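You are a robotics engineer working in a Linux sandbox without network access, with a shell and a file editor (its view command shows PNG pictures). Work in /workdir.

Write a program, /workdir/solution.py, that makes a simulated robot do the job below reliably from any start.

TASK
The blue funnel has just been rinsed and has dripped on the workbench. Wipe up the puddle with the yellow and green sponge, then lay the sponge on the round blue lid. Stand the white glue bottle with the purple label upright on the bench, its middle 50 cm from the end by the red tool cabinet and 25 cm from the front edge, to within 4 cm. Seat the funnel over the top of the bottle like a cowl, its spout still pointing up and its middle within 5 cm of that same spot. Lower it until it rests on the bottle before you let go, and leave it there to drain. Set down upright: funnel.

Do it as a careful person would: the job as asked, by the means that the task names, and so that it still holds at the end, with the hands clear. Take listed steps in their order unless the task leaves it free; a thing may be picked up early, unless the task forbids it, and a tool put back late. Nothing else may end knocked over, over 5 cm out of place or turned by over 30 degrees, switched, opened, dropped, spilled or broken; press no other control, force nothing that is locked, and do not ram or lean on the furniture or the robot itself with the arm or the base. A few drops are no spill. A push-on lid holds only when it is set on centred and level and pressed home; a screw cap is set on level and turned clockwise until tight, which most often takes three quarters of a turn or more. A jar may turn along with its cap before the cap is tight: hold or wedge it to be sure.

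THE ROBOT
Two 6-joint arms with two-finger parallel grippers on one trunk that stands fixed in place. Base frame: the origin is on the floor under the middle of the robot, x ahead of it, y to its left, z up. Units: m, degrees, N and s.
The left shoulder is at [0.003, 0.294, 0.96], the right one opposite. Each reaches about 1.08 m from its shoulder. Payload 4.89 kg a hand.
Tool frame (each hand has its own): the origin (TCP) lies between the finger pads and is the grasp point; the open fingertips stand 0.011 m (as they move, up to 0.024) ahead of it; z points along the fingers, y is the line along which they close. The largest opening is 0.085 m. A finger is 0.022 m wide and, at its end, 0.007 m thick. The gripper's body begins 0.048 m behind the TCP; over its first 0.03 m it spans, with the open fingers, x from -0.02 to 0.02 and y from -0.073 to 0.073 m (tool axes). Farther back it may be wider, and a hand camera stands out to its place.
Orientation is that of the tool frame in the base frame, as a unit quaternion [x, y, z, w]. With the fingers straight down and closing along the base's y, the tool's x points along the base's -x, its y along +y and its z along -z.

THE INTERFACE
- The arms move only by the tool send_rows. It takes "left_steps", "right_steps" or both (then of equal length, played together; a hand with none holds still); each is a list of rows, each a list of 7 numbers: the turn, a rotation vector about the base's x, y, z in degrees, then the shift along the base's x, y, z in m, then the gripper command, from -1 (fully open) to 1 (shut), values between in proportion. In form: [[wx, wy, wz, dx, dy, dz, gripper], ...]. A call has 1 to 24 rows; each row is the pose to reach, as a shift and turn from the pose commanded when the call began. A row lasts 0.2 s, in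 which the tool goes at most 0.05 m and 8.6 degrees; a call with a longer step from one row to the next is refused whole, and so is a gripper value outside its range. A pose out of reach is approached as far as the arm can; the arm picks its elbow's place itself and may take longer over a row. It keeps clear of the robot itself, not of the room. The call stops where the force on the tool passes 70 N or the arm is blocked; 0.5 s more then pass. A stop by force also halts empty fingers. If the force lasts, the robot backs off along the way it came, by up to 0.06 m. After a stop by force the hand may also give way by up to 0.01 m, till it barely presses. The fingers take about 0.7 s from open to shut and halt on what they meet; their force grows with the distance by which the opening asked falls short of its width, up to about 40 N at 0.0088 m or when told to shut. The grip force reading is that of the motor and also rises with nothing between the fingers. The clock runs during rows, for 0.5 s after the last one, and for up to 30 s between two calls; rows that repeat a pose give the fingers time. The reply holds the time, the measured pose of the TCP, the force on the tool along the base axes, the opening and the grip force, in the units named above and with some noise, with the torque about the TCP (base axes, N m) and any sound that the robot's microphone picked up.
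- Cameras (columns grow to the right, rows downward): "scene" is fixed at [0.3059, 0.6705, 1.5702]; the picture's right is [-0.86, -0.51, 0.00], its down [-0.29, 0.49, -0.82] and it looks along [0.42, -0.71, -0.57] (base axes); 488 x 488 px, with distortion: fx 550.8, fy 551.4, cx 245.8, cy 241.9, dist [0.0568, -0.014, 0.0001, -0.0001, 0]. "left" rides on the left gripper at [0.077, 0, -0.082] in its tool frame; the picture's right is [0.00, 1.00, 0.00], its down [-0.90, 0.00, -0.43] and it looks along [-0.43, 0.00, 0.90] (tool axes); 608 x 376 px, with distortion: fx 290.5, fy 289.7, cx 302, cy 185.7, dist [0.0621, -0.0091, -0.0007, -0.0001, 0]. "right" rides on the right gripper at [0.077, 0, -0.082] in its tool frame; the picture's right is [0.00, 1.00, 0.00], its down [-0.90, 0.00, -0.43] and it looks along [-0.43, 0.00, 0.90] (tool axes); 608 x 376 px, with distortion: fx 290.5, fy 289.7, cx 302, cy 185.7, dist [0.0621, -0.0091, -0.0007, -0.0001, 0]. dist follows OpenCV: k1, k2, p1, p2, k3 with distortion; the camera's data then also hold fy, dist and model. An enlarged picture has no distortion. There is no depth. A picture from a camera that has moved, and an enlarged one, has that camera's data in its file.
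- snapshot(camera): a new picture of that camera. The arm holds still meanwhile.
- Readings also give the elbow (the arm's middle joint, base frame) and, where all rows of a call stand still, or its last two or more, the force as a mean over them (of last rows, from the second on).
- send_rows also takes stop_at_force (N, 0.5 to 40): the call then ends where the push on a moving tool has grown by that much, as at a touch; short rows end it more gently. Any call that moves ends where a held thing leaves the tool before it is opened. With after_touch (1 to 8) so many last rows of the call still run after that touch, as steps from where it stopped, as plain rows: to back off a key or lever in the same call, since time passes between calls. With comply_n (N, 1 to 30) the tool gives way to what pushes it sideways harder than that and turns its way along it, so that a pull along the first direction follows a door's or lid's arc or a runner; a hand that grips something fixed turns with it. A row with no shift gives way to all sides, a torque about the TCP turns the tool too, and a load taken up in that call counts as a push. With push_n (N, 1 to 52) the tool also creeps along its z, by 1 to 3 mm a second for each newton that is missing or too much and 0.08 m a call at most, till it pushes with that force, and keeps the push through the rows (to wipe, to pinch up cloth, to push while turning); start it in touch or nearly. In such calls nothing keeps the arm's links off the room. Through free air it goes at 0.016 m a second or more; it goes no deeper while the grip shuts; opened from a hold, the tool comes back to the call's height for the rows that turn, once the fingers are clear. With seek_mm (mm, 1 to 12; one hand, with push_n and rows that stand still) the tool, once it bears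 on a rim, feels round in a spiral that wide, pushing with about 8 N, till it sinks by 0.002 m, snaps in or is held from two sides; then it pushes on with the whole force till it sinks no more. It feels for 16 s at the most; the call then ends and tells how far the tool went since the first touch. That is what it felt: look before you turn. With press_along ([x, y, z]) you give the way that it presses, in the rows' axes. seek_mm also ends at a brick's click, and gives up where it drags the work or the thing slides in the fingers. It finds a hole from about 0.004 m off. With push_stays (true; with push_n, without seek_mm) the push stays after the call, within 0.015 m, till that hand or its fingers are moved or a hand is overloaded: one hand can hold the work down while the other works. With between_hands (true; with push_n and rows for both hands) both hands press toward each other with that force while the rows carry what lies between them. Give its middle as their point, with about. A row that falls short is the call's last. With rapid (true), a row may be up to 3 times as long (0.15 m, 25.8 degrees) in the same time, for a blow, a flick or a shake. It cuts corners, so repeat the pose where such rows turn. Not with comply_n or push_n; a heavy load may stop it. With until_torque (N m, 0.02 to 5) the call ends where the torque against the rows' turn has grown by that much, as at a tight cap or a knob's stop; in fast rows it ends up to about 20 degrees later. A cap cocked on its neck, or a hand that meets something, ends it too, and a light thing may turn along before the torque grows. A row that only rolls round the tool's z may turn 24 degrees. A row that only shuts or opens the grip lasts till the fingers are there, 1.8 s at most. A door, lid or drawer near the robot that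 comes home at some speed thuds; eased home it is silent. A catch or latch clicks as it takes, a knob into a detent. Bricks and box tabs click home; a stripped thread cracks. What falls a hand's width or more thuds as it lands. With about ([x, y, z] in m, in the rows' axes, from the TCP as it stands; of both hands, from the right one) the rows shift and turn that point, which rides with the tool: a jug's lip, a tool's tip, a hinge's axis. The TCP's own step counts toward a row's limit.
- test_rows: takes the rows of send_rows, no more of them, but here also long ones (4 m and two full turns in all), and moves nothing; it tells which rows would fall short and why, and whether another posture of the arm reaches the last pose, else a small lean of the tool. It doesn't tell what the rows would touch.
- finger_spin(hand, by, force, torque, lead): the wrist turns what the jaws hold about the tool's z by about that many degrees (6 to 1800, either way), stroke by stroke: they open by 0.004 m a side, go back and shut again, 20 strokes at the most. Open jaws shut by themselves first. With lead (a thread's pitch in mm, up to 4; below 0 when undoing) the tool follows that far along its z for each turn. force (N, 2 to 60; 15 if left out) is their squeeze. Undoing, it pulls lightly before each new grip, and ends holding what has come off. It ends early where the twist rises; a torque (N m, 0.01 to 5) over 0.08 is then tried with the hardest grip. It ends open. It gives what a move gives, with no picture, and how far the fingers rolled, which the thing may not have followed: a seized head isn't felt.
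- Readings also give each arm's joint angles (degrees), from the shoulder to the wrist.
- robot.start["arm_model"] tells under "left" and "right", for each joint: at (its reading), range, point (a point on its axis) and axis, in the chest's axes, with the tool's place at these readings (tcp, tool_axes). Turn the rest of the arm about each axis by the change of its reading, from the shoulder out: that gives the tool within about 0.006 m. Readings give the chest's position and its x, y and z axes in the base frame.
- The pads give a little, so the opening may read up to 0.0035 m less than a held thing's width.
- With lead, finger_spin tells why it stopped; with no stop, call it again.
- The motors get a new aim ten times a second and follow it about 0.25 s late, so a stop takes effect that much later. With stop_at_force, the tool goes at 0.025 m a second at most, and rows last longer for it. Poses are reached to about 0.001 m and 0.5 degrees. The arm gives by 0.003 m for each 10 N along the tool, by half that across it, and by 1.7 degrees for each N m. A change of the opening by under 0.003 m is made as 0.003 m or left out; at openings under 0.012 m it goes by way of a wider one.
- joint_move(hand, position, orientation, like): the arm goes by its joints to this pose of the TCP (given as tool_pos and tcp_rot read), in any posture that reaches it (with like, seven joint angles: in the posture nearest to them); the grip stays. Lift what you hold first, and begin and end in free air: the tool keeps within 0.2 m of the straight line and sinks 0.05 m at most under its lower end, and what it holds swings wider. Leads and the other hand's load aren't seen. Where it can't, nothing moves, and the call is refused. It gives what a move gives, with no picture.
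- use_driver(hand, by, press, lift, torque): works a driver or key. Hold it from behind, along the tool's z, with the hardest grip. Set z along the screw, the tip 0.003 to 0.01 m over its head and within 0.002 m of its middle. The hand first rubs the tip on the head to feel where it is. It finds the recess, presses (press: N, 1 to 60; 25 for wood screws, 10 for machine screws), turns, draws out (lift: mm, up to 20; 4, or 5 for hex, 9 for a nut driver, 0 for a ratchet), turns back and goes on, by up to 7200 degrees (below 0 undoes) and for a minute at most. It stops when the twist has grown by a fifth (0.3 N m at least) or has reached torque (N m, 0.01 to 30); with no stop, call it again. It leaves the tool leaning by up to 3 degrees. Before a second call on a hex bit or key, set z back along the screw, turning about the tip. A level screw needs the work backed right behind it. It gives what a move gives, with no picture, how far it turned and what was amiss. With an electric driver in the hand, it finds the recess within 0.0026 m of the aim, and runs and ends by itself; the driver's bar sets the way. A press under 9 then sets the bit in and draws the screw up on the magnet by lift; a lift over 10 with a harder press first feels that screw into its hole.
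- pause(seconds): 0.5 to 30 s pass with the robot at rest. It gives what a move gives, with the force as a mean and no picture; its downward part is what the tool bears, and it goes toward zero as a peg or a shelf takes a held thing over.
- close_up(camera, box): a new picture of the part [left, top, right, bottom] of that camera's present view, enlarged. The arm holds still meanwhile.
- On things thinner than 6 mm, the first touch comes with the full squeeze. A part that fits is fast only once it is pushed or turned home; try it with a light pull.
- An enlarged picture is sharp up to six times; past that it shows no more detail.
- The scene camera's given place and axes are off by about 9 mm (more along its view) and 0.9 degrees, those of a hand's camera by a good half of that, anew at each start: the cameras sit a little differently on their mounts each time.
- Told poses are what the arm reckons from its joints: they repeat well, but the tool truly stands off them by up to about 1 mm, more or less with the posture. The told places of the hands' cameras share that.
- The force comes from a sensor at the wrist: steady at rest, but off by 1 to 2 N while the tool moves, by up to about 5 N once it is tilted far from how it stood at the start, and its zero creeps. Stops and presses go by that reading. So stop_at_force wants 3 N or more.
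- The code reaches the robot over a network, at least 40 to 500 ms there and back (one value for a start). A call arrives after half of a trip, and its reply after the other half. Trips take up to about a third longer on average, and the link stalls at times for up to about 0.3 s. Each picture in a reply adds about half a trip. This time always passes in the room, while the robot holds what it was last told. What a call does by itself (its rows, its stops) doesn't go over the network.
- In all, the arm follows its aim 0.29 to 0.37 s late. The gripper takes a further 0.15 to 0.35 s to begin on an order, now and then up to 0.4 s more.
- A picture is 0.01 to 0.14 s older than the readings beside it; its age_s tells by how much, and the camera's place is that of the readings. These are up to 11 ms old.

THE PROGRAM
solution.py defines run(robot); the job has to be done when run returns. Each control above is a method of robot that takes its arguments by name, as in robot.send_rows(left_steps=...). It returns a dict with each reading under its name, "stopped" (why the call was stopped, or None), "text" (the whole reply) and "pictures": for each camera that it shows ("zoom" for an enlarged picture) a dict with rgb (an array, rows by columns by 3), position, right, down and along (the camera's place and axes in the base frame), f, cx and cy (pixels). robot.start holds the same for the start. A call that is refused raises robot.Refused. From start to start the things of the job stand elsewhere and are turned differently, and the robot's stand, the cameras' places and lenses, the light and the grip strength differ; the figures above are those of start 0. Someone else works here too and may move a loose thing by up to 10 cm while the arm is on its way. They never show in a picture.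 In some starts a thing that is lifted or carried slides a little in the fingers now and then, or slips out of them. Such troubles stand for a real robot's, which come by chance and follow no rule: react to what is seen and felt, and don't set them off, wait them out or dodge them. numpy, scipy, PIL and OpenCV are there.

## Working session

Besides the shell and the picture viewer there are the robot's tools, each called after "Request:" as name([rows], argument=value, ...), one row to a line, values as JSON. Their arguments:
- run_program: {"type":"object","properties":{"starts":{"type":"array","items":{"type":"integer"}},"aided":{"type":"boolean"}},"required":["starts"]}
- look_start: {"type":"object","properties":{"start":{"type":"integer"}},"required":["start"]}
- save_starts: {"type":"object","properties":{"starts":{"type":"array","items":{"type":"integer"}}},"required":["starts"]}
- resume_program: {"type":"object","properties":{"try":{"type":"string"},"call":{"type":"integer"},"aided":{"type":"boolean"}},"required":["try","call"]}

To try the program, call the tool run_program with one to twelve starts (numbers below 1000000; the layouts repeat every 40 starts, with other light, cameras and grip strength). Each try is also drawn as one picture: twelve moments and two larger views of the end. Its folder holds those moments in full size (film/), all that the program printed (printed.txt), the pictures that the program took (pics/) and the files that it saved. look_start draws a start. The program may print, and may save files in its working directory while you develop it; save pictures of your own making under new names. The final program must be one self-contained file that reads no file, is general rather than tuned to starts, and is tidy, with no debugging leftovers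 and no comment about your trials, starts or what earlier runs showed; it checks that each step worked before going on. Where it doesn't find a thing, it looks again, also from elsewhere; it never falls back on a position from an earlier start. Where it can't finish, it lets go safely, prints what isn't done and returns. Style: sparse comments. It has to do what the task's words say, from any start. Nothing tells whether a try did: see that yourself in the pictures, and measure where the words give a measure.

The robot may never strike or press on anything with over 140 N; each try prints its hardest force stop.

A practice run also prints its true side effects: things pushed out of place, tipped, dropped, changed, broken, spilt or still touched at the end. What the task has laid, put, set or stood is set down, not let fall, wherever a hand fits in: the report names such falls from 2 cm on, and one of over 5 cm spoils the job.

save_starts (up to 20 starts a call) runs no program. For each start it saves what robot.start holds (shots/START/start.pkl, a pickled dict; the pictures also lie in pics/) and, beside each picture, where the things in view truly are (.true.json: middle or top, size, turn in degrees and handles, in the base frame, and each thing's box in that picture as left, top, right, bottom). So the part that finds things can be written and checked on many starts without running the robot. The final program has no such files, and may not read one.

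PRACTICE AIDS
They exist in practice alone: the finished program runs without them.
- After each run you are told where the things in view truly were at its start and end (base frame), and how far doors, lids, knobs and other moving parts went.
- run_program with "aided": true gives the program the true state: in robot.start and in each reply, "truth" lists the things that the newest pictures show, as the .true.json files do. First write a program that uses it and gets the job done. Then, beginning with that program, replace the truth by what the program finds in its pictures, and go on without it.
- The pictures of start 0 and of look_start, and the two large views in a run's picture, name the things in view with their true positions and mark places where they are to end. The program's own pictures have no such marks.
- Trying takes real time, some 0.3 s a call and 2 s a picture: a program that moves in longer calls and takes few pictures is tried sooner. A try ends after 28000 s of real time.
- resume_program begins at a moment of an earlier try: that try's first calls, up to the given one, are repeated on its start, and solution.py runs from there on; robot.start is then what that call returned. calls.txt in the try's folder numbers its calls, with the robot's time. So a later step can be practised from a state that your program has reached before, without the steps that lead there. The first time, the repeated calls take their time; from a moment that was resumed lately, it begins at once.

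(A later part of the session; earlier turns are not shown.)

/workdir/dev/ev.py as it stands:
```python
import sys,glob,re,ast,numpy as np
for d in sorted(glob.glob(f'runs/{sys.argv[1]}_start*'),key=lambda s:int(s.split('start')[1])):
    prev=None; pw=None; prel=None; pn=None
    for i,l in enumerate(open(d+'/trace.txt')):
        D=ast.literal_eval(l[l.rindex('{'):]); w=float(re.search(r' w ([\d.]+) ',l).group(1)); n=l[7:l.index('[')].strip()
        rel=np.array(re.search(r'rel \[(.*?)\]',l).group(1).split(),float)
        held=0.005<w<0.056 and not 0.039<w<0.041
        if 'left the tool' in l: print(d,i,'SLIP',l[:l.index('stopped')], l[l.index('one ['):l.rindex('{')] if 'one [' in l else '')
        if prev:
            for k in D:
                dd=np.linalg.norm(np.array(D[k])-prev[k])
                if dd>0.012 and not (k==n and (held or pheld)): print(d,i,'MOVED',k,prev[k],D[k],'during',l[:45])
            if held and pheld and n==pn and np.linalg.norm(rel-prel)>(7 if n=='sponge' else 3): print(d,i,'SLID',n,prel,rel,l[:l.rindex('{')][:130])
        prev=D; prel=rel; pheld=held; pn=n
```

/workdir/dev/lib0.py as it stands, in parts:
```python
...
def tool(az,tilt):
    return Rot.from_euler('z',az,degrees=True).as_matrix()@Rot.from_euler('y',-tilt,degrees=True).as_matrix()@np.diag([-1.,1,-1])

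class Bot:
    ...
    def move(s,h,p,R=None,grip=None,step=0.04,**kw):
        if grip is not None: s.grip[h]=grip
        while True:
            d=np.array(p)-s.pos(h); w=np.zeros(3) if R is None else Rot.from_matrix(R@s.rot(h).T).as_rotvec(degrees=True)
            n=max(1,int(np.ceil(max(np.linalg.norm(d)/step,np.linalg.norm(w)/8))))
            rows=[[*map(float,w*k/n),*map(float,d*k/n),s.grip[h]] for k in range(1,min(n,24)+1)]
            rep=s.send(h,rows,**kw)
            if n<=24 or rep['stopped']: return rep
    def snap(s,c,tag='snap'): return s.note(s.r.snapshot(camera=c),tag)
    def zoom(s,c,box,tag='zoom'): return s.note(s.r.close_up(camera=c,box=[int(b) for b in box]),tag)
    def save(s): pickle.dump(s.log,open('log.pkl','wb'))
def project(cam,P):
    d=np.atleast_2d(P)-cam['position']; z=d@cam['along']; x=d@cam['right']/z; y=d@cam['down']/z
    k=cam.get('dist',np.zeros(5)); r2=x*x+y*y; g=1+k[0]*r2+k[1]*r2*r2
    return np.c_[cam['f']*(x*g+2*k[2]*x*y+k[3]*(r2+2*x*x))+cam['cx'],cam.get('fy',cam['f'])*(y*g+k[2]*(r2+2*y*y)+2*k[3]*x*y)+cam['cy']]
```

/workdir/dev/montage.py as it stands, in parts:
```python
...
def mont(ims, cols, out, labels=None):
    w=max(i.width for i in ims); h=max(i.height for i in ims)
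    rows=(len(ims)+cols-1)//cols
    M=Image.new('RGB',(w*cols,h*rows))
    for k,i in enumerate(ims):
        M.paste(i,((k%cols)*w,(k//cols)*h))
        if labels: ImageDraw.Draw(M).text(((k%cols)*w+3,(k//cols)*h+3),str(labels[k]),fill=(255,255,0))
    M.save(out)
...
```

```bash
cd /workdir; python3 dev/ev.py 005
```

```text
runs/005_start7 9 SLID sponge [ 0.  2. 11.] [ 0.  0. 18.]   18.0 sponge [ 0.66  -0.251  0.869] F [-0.5, -0.9, -1.3] w 0.0468 6.3 | rel [ 0  0 18] [0.66, -0.251, 0.851] None  [] 
runs/005_start8 22 SLIP   41.5 glue bottle [0.74  0.    0.963] F [0.2, -0.6, -2.3] w 0.0 32.2 | rel [ 18  73 183] [0.879, 0.001, 0.822] 90  one ['heard: thud'] 
runs/005_start8 32 SLID funnel [26.  9. 29.] [31.  9. 32.]   62.0 funnel [0.879 0.004 1.028] F [1.0, 0.1, -2.9] w 0.0164 41.9 | rel [31  9 32] [0.884, 0.011, 0.984] 4  [] 
runs/005_start11 30 SLIP   62.6 funnel [0.797 0.184 1.093] F [-0.3, 1.4, -1.2] w 0.0 15.2 | rel [143  -3 181] [0.822, 0.173, 0.864] 1  one ['heard: thud'] 
runs/005_start12 27 MOVED funnel [0.603, 0.242, 0.862] [0.649, 0.21, 0.862] during   58.3 funnel [0.558 0.255 0.955] F [-1.7, -0
runs/005_start13 31 SLID funnel [18.  2. 31.] [19.  3. 34.]   68.5 funnel [ 0.739 -0.046  1.092] F [-0.2, 1.4, -1.5] w 0.0173 24.2 | rel [19  3 34] [0.75, -0.05, 1.055] 3  [] 
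runs/005_start13 32 SLID funnel [19.  3. 34.] [46.  2. 62.]   70.1 funnel [ 0.74  -0.045  1.028] F [0.2, 0.8, -1.0] w 0.0163 0.5 | rel [46  2 62] [0.75, -0.05, 0.952] 0  [] 
runs/005_start16 19 SLIP   37.1 glue bottle [0.771 0.318 1.027] F [1.5, -0.8, 0.2] w 0.0 11.8 | rel [98  3 98] [0.771, 0.321, 0.888] 0  one [] 
runs/005_start16 30 SLIP   57.4 funnel [0.654 0.061 0.982] F [1.6, -0.7, 0.2] w 0.0 16.8 | rel [91  7 79] [0.65, 0.072, 0.862] 0  one [] 
runs/005_start16 35 MOVED glue bottle [0.762, 0.309, 0.889] [0.772, 0.321, 0.888] during   68.3 funnel [0.7   0.33  1.051] F [1.9, -0.
runs/005_start17 19 SLIP   37.1 glue bottle [0.762 0.384 1.035] F [0.8, 1.5, -1.2] w 0.0 21.4 | rel [102   2 106] [0.765, 0.384, 0.888] 1  one [] 
runs/005_start17 27 MOVED funnel [0.632, 0.241, 0.862] [0.681, 0.206, 0.862] during   52.8 funnel [0.573 0.266 0.956] F [0.6, 1.1
runs/005_start17 28 MOVED funnel [0.681, 0.206, 0.862] [0.694, 0.196, 0.862] during   54.4 funnel [0.676 0.215 0.898] F [1.0, 1.1
runs/005_start18 35 SLID funnel [20.  9. 29.] [ 21.   8. 130.]   77.2 funnel [ 0.729 -0.015  1.058] F [-0.9, -0.3, -1.2] w 0.041 0.1 | rel [ 21   8 130] [0.798, -0.05, 0.952] 1  [] 
runs/005_start18 36 SLID funnel [ 21.   8. 130.] [-136. -128.  487.]   80.3 funnel [0.5   0.299 1.2  ] F [-0.3, -0.8, -1.1] w 0.041 0.0 | rel [-136 -128  487] [0.798, -0.05, 0.952] 1  [] 
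```

```bash
cd /workdir; cat > dev/ex4.py <<'E'
def run(robot):
    b=Bot(robot); T=b.truth
    for p,az,tilt in (((0.50,-0.40,1.15),40,10),((0.62,-0.22,1.15),-40,-10),((0.50,-0.25,1.08),0,35),((0.72,-0.25,1.12),0,-20)):
        b.move('right',p,tool(az,tilt)); b.snap('right','cal')
    lid=np.array(T['lid']['centre']); pud=lid+[-0.03,0.18,0]
    cam=b.last['pictures']['right']; u=project(cam,pud)[0]
    b.zoom('right',[u[0]-90,u[1]-70,u[0]+90,u[1]+70])
    b.move('right',(0.45,-0.4,1.2),tool(0,0))
    for p,az,tilt in (((0.50,0.40,1.15),-40,10),((0.62,0.22,1.15),40,-10),((0.50,0.25,1.08),0,35)):
        b.move('left',p,tool(az,tilt)); b.snap('left','cal')
    b.save()
E
cat dev/lib0.py dev/ex4.py > solution.py
```

```text
(no output)
```

Request:
run_program(starts=[40,41,42,43,44,45,46,47,48,49,50,51], aided=true)

```text
start 40: the program ran to its end; ended at 22 s after 16 calls; force stops 0; side effects: sponge was laid on the spill, not wiped over it; picture: runs/006_start40/film.png
truly, at the start (base frame, m): sponge middle [0.86, -0.125, 0.816]; lid middle [0.69, -0.33, 0.805], turned -90.0 degrees; glue bottle middle [0.78, 0.336, 0.887], turned -71.0 degrees; arms' mounting strip top [0.675, 0.45, 0.8], turned -90.0 degrees; funnel middle [0.764, 0.13, 0.862], turned 84.0 degrees
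truly, at the end (base frame, m): sponge middle [0.86, -0.125, 0.816]; lid middle [0.69, -0.33, 0.805], turned -90.0 degrees; glue bottle middle [0.78, 0.336, 0.887], turned -71.0 degrees; arms' mounting strip top [0.675, 0.45, 0.8], turned -90.0 degrees; funnel middle [0.764, 0.13, 0.862], turned 84.0 degrees; front right wheel hub middle [0.867, 0.308, 0.854], turned to 0.0 degrees (shut 0.0, open 360.0)
truly, parts that move: steering wheel turns from -35 (shut) to 35 (open) degrees: -0 at the start, -0 to -0 on the way, -0 at the end; transmitter power switch slides from 0 (shut) to 8 (open) mm: 0 at the start, 0 to 0 on the way, 0 at the end; throttle trigger slides from 0 (shut) to 12 (open) mm: -0 at the start, -0 to -0 on the way, -0 at the end; front right wheel hub turns from 0 (shut) to 360 (open) degrees: 0 at the start, 0 to 0 on the way, 0 at the end

start 41: the program ran to its end; ended at 22 s after 16 calls; force stops 0; side effects: sponge was laid on the spill, not wiped over it; picture: runs/006_start41/film.png
truly, at the start (base frame, m): sponge middle [0.803, -0.09, 0.816]; lid middle [0.64, -0.38, 0.805], turned -90.0 degrees; glue bottle middle [0.569, 0.252, 0.887], turned 44.0 degrees; arms' mounting strip top [0.625, 0.4, 0.8], turned -90.0 degrees; funnel middle [0.627, 0.083, 0.862], turned -61.0 degrees
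truly, at the end (base frame, m): sponge middle [0.803, -0.09, 0.816]; lid middle [0.64, -0.38, 0.805], turned -90.0 degrees; glue bottle middle [0.569, 0.252, 0.887], turned 44.0 degrees; arms' mounting strip top [0.625, 0.4, 0.8], turned -90.0 degrees; funnel middle [0.627, 0.083, 0.862], turned -61.0 degrees; front right wheel hub middle [0.817, 0.259, 0.854], turned to 0.0 degrees (shut 0.0, open 360.0); balance plug middle [0.858, 0.288, 0.847], turned -90.0 degrees; wire offcut middle [0.812, 0.361, 0.804], turned -90.0 degrees
truly, parts that move: steering wheel turns from -35 (shut) to 35 (open) degrees: -0 at the start, -0 to -0 on the way, -0 at the end; transmitter power switch slides from 0 (shut) to 8 (open) mm: 0 at the start, 0 to 0 on the way, 0 at the end; throttle trigger slides from 0 (shut) to 12 (open) mm: -0 at the start, -0 to -0 on the way, -0 at the end; front right wheel hub turns from 0 (shut) to 360 (open) degrees: 0 at the start, 0 to 0 on the way, 0 at the end; front outer door latch turns from 0 (shut) to 90 (open) degrees: 0 at the start, 0 to 0 on the way, 0 at the end

start 42: the program ran to its end; ended at 21 s after 16 calls; force stops 0; side effects: sponge was laid on the spill, not wiped over it; picture: runs/006_start42/film.png
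truly, at the start (base frame, m): sponge middle [0.902, -0.178, 0.816]; lid middle [0.69, -0.28, 0.805], turned -90.0 degrees; glue bottle middle [0.787, 0.357, 0.887], turned 64.0 degrees; arms' mounting strip top [0.675, 0.5, 0.8], turned -90.0 degrees; funnel middle [0.665, 0.313, 0.862], turned -99.0 degrees
truly, at the end (base frame, m): sponge middle [0.902, -0.178, 0.816]; lid middle [0.69, -0.28, 0.805], turned -90.0 degrees; glue bottle middle [0.787, 0.357, 0.887], turned 64.0 degrees; arms' mounting strip top [0.675, 0.5, 0.8], turned -90.0 degrees; funnel middle [0.665, 0.313, 0.862], turned -99.0 degrees; front right wheel hub middle [0.867, 0.358, 0.854], turned to 0.0 degrees (shut 0.0, open 360.0)
truly, parts that move: steering wheel turns from -35 (shut) to 35 (open) degrees: -0 at the start, -0 to -0 on the way, -0 at the end; transmitter power switch slides from 0 (shut) to 8 (open) mm: 0 at the start, 0 to 0 on the way, 0 at the end; throttle trigger slides from 0 (shut) to 12 (open) mm: -0 at the start, -0 to -0 on the way, -0 at the end; front right wheel hub turns from 0 (shut) to 360 (open) degrees: 0 at the start, 0 to 0 on the way, 0 at the end

start 43: the program ran to its end; ended at 20 s after 16 calls; force stops 0; side effects: sponge was laid on the spill, not wiped over it; picture: runs/006_start43/film.png
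truly, at the start (base frame, m): sponge middle [0.795, -0.009, 0.816]; lid middle [0.64, -0.28, 0.805], turned -90.0 degrees; glue bottle middle [0.741, 0.378, 0.887], turned -131.0 degrees; arms' mounting strip top [0.625, 0.5, 0.8], turned -90.0 degrees; funnel middle [0.694, 0.255, 0.862], turned 175.0 degrees
truly, at the end (base frame, m): sponge middle [0.795, -0.009, 0.816]; lid middle [0.64, -0.28, 0.805], turned -90.0 degrees; glue bottle middle [0.741, 0.378, 0.887], turned -131.0 degrees; arms' mounting strip top [0.625, 0.5, 0.8], turned -90.0 degrees; funnel middle [0.694, 0.255, 0.862], turned 175.0 degrees; front right wheel hub middle [0.817, 0.358, 0.854], turned to 0.0 degrees (shut 0.0, open 360.0); wire offcut middle [0.83, 0.214, 0.804], turned -90.0 degrees; balance plug middle [0.858, 0.388, 0.847], turned -90.0 degrees
truly, parts that move: steering wheel turns from -35 (shut) to 35 (open) degrees: -0 at the start, -0 to -0 on the way, -0 at the end; transmitter power switch slides from 0 (shut) to 8 (open) mm: 0 at the start, 0 to 0 on the way, 0 at the end; throttle trigger slides from 0 (shut) to 12 (open) mm: -0 at the start, -0 to -0 on the way, -0 at the end; front right wheel hub turns from 0 (shut) to 360 (open) degrees: 0 at the start, 0 to 0 on the way, 0 at the end

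start 44: the program ran to its end; ended at 23 s after 16 calls; force stops 0; side effects: sponge was laid on the spill, not wiped over it; picture: runs/006_start44/film.png
truly, at the start (base frame, m): sponge middle [0.858, -0.074, 0.816]; lid middle [0.64, -0.38, 0.805], turned -90.0 degrees; glue bottle middle [0.654, 0.285, 0.887], turned 108.0 degrees; arms' mounting strip top [0.625, 0.4, 0.8], turned -90.0 degrees; funnel middle [0.601, 0.064, 0.862], turned -79.0 degrees
truly, at the end (base frame, m): sponge middle [0.858, -0.074, 0.816]; lid middle [0.64, -0.38, 0.805], turned -90.0 degrees; glue bottle middle [0.654, 0.285, 0.887], turned 108.0 degrees; arms' mounting strip top [0.625, 0.4, 0.8], turned -90.0 degrees; funnel middle [0.601, 0.064, 0.862], turned -79.0 degrees; front right wheel hub middle [0.817, 0.259, 0.854], turned to 0.0 degrees (shut 0.0, open 360.0); balance plug middle [0.858, 0.288, 0.847], turned -90.0 degrees; wire offcut middle [0.812, 0.361, 0.804], turned -90.0 degrees
truly, parts that move: steering wheel turns from -35 (shut) to 35 (open) degrees: -0 at the start, -0 to -0 on the way, -0 at the end; transmitter power switch slides from 0 (shut) to 8 (open) mm: 0 at the start, 0 to 0 on the way, 0 at the end; throttle trigger slides from 0 (shut) to 12 (open) mm: -0 at the start, -0 to -0 on the way, -0 at the end; front right wheel hub turns from 0 (shut) to 360 (open) degrees: 0 at the start, 0 to 0 on the way, 0 at the end; front outer door latch turns from 0 (shut) to 90 (open) degrees: 0 at the start, 0 to 0 on the way, 0 at the end

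start 45: the program ran to its end; ended at 23 s after 16 calls; force stops 0; side effects: sponge was laid on the spill, not wiped over it; picture: runs/006_start45/film.png
truly, at the start (base frame, m): sponge middle [0.873, -0.082, 0.816]; lid middle [0.69, -0.33, 0.805], turned -90.0 degrees; glue bottle middle [0.626, 0.317, 0.887], turned -155.0 degrees; arms' mounting strip top [0.675, 0.45, 0.8], turned -90.0 degrees; funnel middle [0.605, 0.166, 0.862], turned -7.0 degrees
truly, at the end (base frame, m): sponge middle [0.873, -0.082, 0.816]; lid middle [0.69, -0.33, 0.805], turned -90.0 degrees; glue bottle middle [0.626, 0.317, 0.887], turned -155.0 degrees; arms' mounting strip top [0.675, 0.45, 0.8], turned -90.0 degrees; funnel middle [0.605, 0.166, 0.862], turned -7.0 degrees; front right wheel hub middle [0.867, 0.309, 0.854], turned to 0.0 degrees (shut 0.0, open 360.0)
truly, parts that move: steering wheel turns from -35 (shut) to 35 (open) degrees: -0 at the start, -0 to -0 on the way, -0 at the end; transmitter power switch slides from 0 (shut) to 8 (open) mm: 0 at the start, 0 to 0 on the way, 0 at the end; throttle trigger slides from 0 (shut) to 12 (open) mm: -0 at the start, -0 to -0 on the way, -0 at the end; front right wheel hub turns from 0 (shut) to 360 (open) degrees: 0 at the start, 0 to 0 on the way, 0 at the end

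start 46: the program ran to its end; ended at 26 s after 16 calls; force stops 0; side effects: sponge was laid on the spill, not wiped over it; picture: runs/006_start46/film.png
truly, at the start (base frame, m): sponge middle [0.901, -0.31, 0.816]; lid middle [0.74, -0.38, 0.805], turned -90.0 degrees; glue bottle middle [0.747, 0.258, 0.887], turned 131.0 degrees; arms' mounting strip top [0.725, 0.4, 0.8], turned -90.0 degrees; funnel middle [0.695, -0.025, 0.862], turned -35.0 degrees
truly, at the end (base frame, m): sponge middle [0.901, -0.31, 0.816]; lid middle [0.74, -0.38, 0.805], turned -90.0 degrees; glue bottle middle [0.747, 0.258, 0.887], turned 131.0 degrees; arms' mounting strip top [0.725, 0.4, 0.8], turned -90.0 degrees; funnel middle [0.695, -0.025, 0.862], turned -35.0 degrees
truly, parts that move: steering wheel turns from -35 (shut) to 35 (open) degrees: -0 at the start, -0 to -0 on the way, -0 at the end; front right wheel hub turns from 0 (shut) to 360 (open) degrees: 0 at the start, 0 to 0 on the way, 0 at the end

start 47: the program ran to its end; ended at 28 s after 16 calls; force stops 0; side effects: sponge was laid on the spill, not wiped over it; picture: runs/006_start47/film.png
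truly, at the start (base frame, m): sponge middle [0.823, -0.306, 0.816]; lid middle [0.69, -0.38, 0.805], turned -90.0 degrees; glue bottle middle [0.792, 0.261, 0.888], turned 5.0 degrees; arms' mounting strip top [0.675, 0.4, 0.8], turned -90.0 degrees; funnel middle [0.757, 0.054, 0.862], turned 147.0 degrees
truly, at the end (base frame, m): sponge middle [0.823, -0.306, 0.816]; lid middle [0.69, -0.38, 0.805], turned -90.0 degrees; glue bottle middle [0.792, 0.261, 0.888], turned 5.0 degrees; arms' mounting strip top [0.675, 0.4, 0.8], turned -90.0 degrees; funnel middle [0.757, 0.054, 0.862], turned 147.0 degrees; front right wheel hub middle [0.867, 0.258, 0.854], turned to 0.0 degrees (shut 0.0, open 360.0)
truly, parts that move: steering wheel turns from -35 (shut) to 35 (open) degrees: -0 at the start, -0 to -0 on the way, -0 at the end; throttle trigger slides from 0 (shut) to 12 (open) mm: -0 at the start, -0 to -0 on the way, -0 at the end; front right wheel hub turns from 0 (shut) to 360 (open) degrees: 0 at the start, 0 to 0 on the way, 0 at the end; front outer door latch turns from 0 (shut) to 90 (open) degrees: 0 at the start, 0 to 0 on the way, 0 at the end

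start 48: the program ran to its end; ended at 21 s after 16 calls; force stops 0; side effects: sponge was laid on the spill, not wiped over it; picture: runs/006_start48/film.png
truly, at the start (base frame, m): sponge middle [0.809, 0.016, 0.816]; lid middle [0.64, -0.28, 0.805], turned -90.0 degrees; glue bottle middle [0.598, 0.364, 0.887], turned -27.0 degrees; arms' mounting strip top [0.625, 0.5, 0.8], turned -90.0 degrees; funnel middle [0.557, 0.121, 0.862], turned 40.0 degrees
truly, at the end (base frame, m): sponge middle [0.809, 0.016, 0.816]; lid middle [0.64, -0.28, 0.805], turned -90.0 degrees; glue bottle middle [0.598, 0.364, 0.887], turned -27.0 degrees; arms' mounting strip top [0.625, 0.5, 0.8], turned -90.0 degrees; funnel middle [0.557, 0.121, 0.862], turned 40.0 degrees; front right wheel hub middle [0.817, 0.359, 0.854], turned to 0.0 degrees (shut 0.0, open 360.0); wire offcut middle [0.83, 0.215, 0.804], turned -90.0 degrees; balance plug middle [0.858, 0.388, 0.847], turned -90.0 degrees
truly, parts that move: steering wheel turns from -35 (shut) to 35 (open) degrees: -0 at the start, -0 to -0 on the way, -0 at the end; transmitter power switch slides from 0 (shut) to 8 (open) mm: 0 at the start, 0 to 0 on the way, 0 at the end; throttle trigger slides from 0 (shut) to 12 (open) mm: -0 at the start, -0 to -0 on the way, -0 at the end; front right wheel hub turns from 0 (shut) to 360 (open) degrees: 0 at the start, 0 to 0 on the way, 0 at the end

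start 49: the program ran to its end; ended at 24 s after 16 calls; force stops 0; side effects: sponge was laid on the spill, not wiped over it; picture: runs/006_start49/film.png
truly, at the start (base frame, m): sponge middle [0.839, -0.114, 0.816]; lid middle [0.64, -0.28, 0.805], turned -90.0 degrees; glue bottle middle [0.693, 0.365, 0.887], turned -8.0 degrees; arms' mounting strip top [0.625, 0.5, 0.8], turned -90.0 degrees; funnel middle [0.714, 0.122, 0.862], turned -82.0 degrees
truly, at the end (base frame, m): sponge middle [0.839, -0.114, 0.816]; lid middle [0.64, -0.28, 0.805], turned -90.0 degrees; glue bottle middle [0.693, 0.365, 0.887], turned -8.0 degrees; arms' mounting strip top [0.625, 0.5, 0.8], turned -90.0 degrees; funnel middle [0.714, 0.122, 0.862], turned -82.0 degrees; front right wheel hub middle [0.817, 0.359, 0.854], turned to 0.0 degrees (shut 0.0, open 360.0); wire offcut middle [0.83, 0.215, 0.804], turned -90.0 degrees; balance plug middle [0.858, 0.388, 0.847], turned -90.0 degrees
truly, parts that move: steering wheel turns from -35 (shut) to 35 (open) degrees: -0 at the start, -0 to -0 on the way, -0 at the end; transmitter power switch slides from 0 (shut) to 8 (open) mm: 0 at the start, 0 to 0 on the way, 0 at the end; throttle trigger slides from 0 (shut) to 12 (open) mm: -0 at the start, -0 to -0 on the way, -0 at the end; front right wheel hub turns from 0 (shut) to 360 (open) degrees: 0 at the start, 0 to 0 on the way, 0 at the end

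start 50: the program ran to its end; ended at 25 s after 16 calls; force stops 0; side effects: sponge was laid on the spill, not wiped over it; picture: runs/006_start50/film.png
truly, at the start (base frame, m): sponge middle [0.822, -0.24, 0.816]; lid middle [0.69, -0.33, 0.805], turned -90.0 degrees; glue bottle middle [0.639, 0.31, 0.887], turned 170.0 degrees; arms' mounting strip top [0.675, 0.45, 0.8], turned -90.0 degrees; funnel middle [0.755, 0.175, 0.862], turned -53.0 degrees
truly, at the end (base frame, m): sponge middle [0.822, -0.24, 0.816]; lid middle [0.69, -0.33, 0.805], turned -90.0 degrees; glue bottle middle [0.639, 0.31, 0.887], turned 170.0 degrees; arms' mounting strip top [0.675, 0.45, 0.8], turned -90.0 degrees; funnel middle [0.755, 0.175, 0.862], turned -53.0 degrees; front right wheel hub middle [0.867, 0.309, 0.854], turned to 0.0 degrees (shut 0.0, open 360.0)
truly, parts that move: steering wheel turns from -35 (shut) to 35 (open) degrees: -0 at the start, -0 to -0 on the way, -0 at the end; transmitter power switch slides from 0 (shut) to 8 (open) mm: 0 at the start, 0 to 0 on the way, 0 at the end; throttle trigger slides from 0 (shut) to 12 (open) mm: -0 at the start, -0 to -0 on the way, -0 at the end; front right wheel hub turns from 0 (shut) to 360 (open) degrees: 0 at the start, 0 to 0 on the way, 0 at the end

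start 51: the program ran to its end; ended at 22 s after 16 calls; force stops 0; side effects: sponge was laid on the spill, not wiped over it; picture: runs/006_start51/film.png
truly, at the start (base frame, m): sponge middle [0.897, -0.148, 0.816]; lid middle [0.74, -0.33, 0.805], turned -90.0 degrees; glue bottle middle [0.736, 0.321, 0.887], turned 54.0 degrees; arms' mounting strip top [0.725, 0.45, 0.8], turned -90.0 degrees; funnel middle [0.795, 0.174, 0.862], turned -97.0 degrees
truly, at the end (base frame, m): sponge middle [0.897, -0.148, 0.816]; lid middle [0.74, -0.33, 0.805], turned -90.0 degrees; glue bottle middle [0.736, 0.321, 0.887], turned 54.0 degrees; arms' mounting strip top [0.725, 0.45, 0.8], turned -90.0 degrees; funnel middle [0.795, 0.174, 0.862], turned -97.0 degrees
truly, parts that move: steering wheel turns from -35 (shut) to 35 (open) degrees: -0 at the start, -0 to -0 on the way, -0 at the end; front right wheel hub turns from 0 (shut) to 360 (open) degrees: 0 at the start, 0 to 0 on the way, 0 at the end
```

```bash
cd /workdir; ls runs dev; cat > dev/data.py <<'E'
import pickle,glob,numpy as np
def load(d):
    log=pickle.load(open(d+'/log.pkl','rb'))
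    T={}
    for t,r in log:
        for x in r.get('truth') or []: T.setdefault(x['name'],x)
    V={h:[r['pictures'][h] for t,r in log if t in('start','cal') and h in r['pictures']] for h in('left','right','scene')}
    V['zoom']=[r['pictures']['zoom'] for t,r in log if t=='zoom']
    return V,T,log
def dirs(p): return sorted(glob.glob(f'/workdir/runs/{p}_start*'),key=lambda s:int(s.split('start')[1]))
E
python3 - <<'E'
import sys; sys.path.insert(0,'dev')
from data import *; from montage import mont; from PIL import Image
V,T,_=load('runs/006_start46')
mont([Image.fromarray(v['rgb']).resize((456,282)) for v in V['right']+V['left']],3,'dev/m.png')
ims=[];lab=[]
for d in dirs('006'):
    V,T,_=load(d); im=Image.fromarray(V['zoom'][0]['rgb']); ims.append(im.resize((im.width*2//3,im.height*2//3))); lab.append(d[-2:])
mont(ims,4,'dev/m2.png',lab)
E
```

```text
dev:
ev.py
ex1.py
ex2.py
ex3.py
ex4.py
kin.py
lib0.py
m.png
montage.py
mp.py
prof.py

runs:
002_start0
003_start0
004_start1
004_start2
004_start3
004_start4
004_start5
004_start6
005_start10
005_start11
005_start12
005_start13
005_start14
005_start15
005_start16
005_start17
005_start18
005_start7
005_start8
005_start9
006_start40
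006_start41
006_start42
006_start43
006_start44
006_start45
006_start46
006_start47
006_start48
006_start49
006_start50
006_start51
```

View /workdir/dev/m.png

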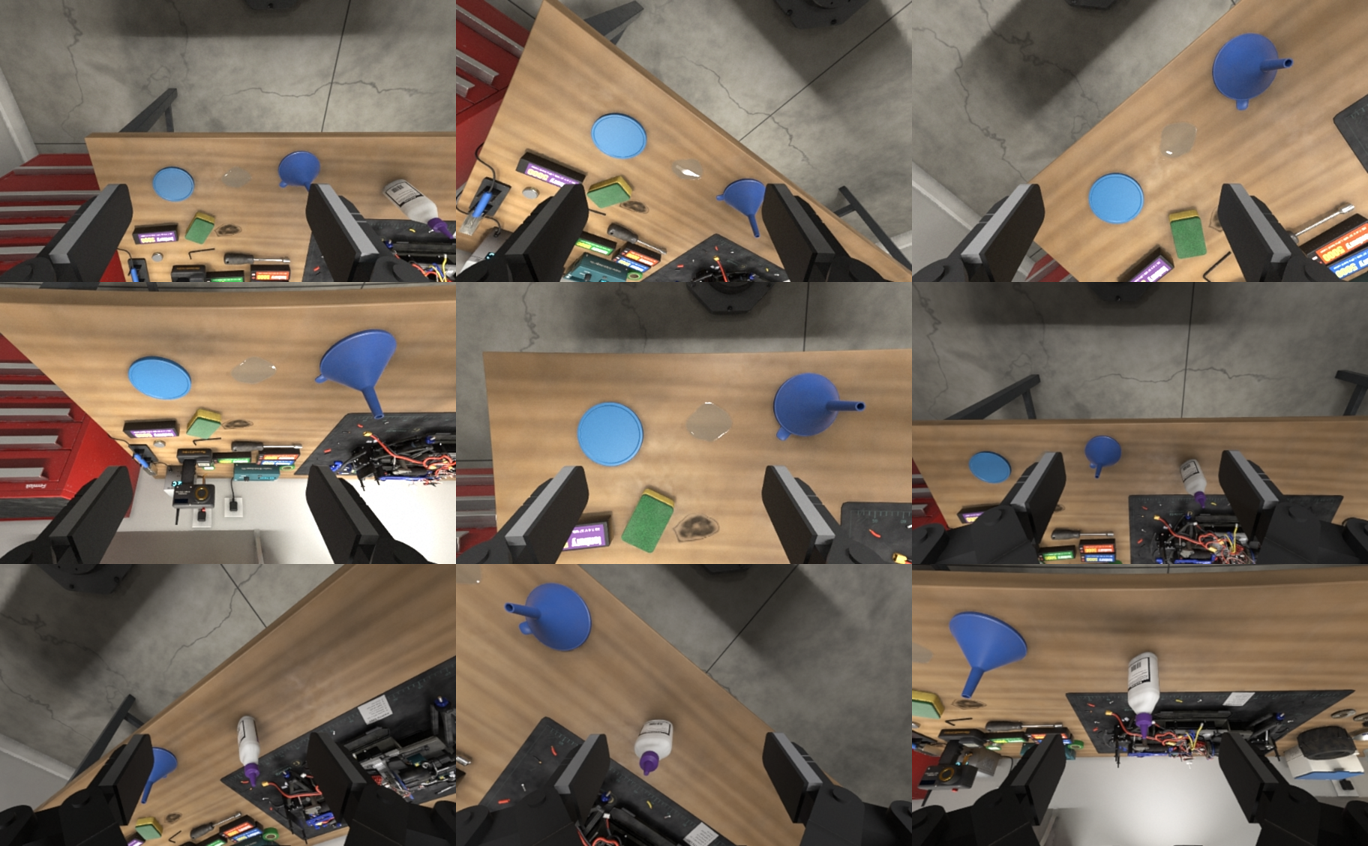

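View /workdir/dev/m2.png

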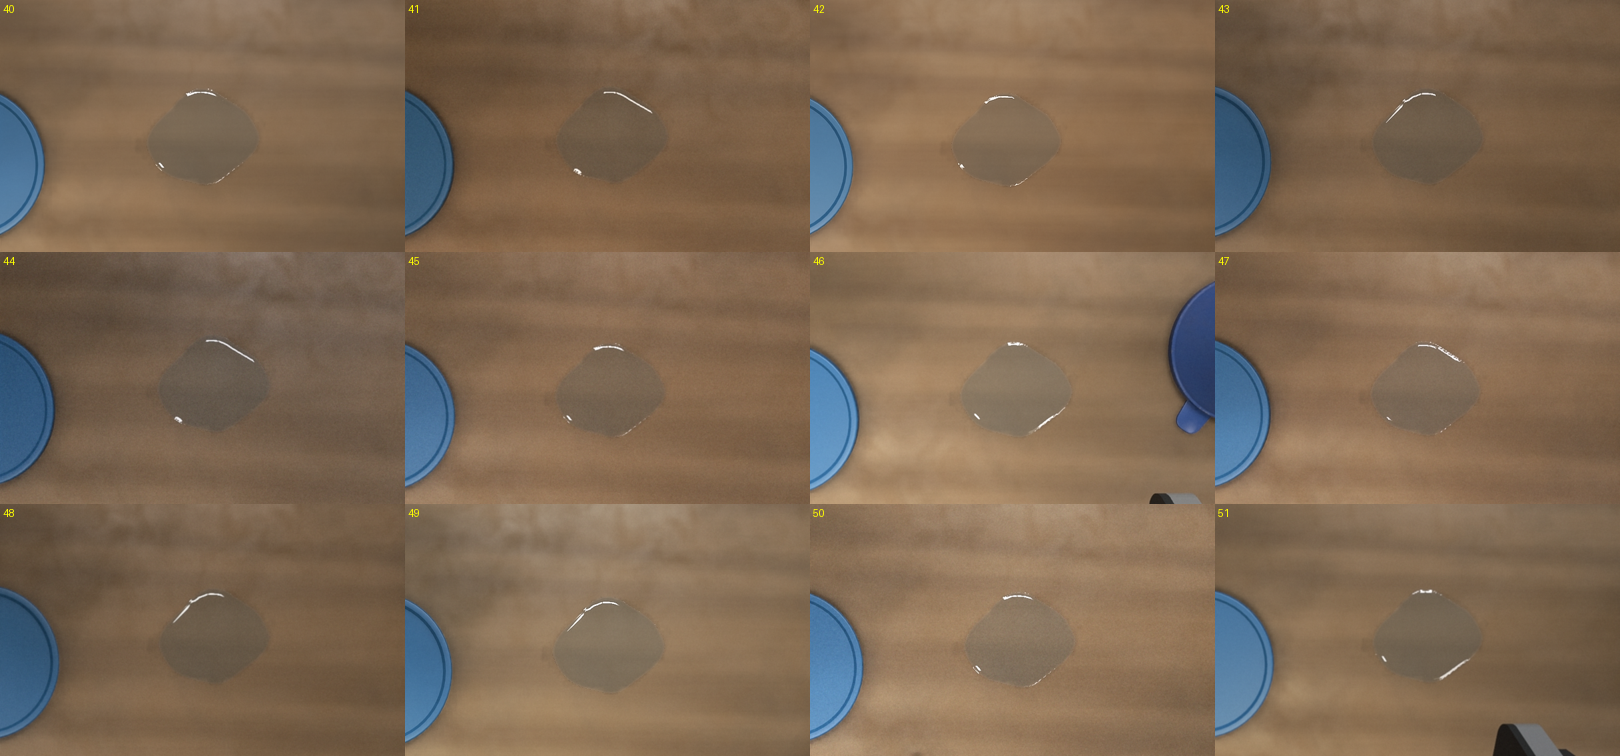

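```bash
cd /workdir; cat > dev/t1.py <<'E'
import sys; sys.path.insert(0,'dev')
from data import *; from lib0 import *
rows=[]
for d in dirs('006')[:12:2]:
    V,T,_=load(d); lid=np.array(T['lid']['centre'])
    cam=V['right'][4]
    Y,X=np.meshgrid(lid[1]+np.arange(-0.22,0.5,0.002),lid[0]+np.arange(-0.15,0.25,0.002))
    u=project(cam,np.stack([X,Y,0*X+0.8],-1).reshape(-1,3)).reshape(*X.shape,2).astype(np.float32)
    im=cv2.remap(cam['rgb'],u[...,0],u[...,1],cv2.INTER_LINEAR)
    f=cv2.GaussianBlur(im.astype(np.float32)+2,(0,0),1.2); L=np.log(f)
    rg=L[...,0]-L[...,1]; gb=L[...,1]-L[...,2]
    w=(rg>0.08)&(gb>0.1)&(f[...,0]>60)
    a=np.median(rg[w]); b=np.median(gb[w])
    def vis(x,s): return np.repeat(np.clip(128+x*s,0,255).astype(np.uint8)[...,None],3,2)
    rows.append(np.hstack([im,vis(rg-a,1200),vis(gb-b,1200),vis(rg-a-(gb-b)*a/b,2000)]))
    print(d[-2:],round(a,3),round(b,3),(rg-a)[55:65,195:205].mean().round(3),(gb-b)[55:65,195:205].mean().round(3))
cv2.imwrite('dev/m.png',np.vstack(rows)[...,::-1])
E
python3 dev/t1.py
```

```text
40 0.216 0.29 -0.066 -0.083
42 0.228 0.305 -0.062 -0.066
44 0.198 0.24 -0.066 -0.09
46 0.201 0.272 -0.064 -0.078
48 0.207 0.283 -0.056 -0.069
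50 0.194 0.268 -0.061 -0.064
```

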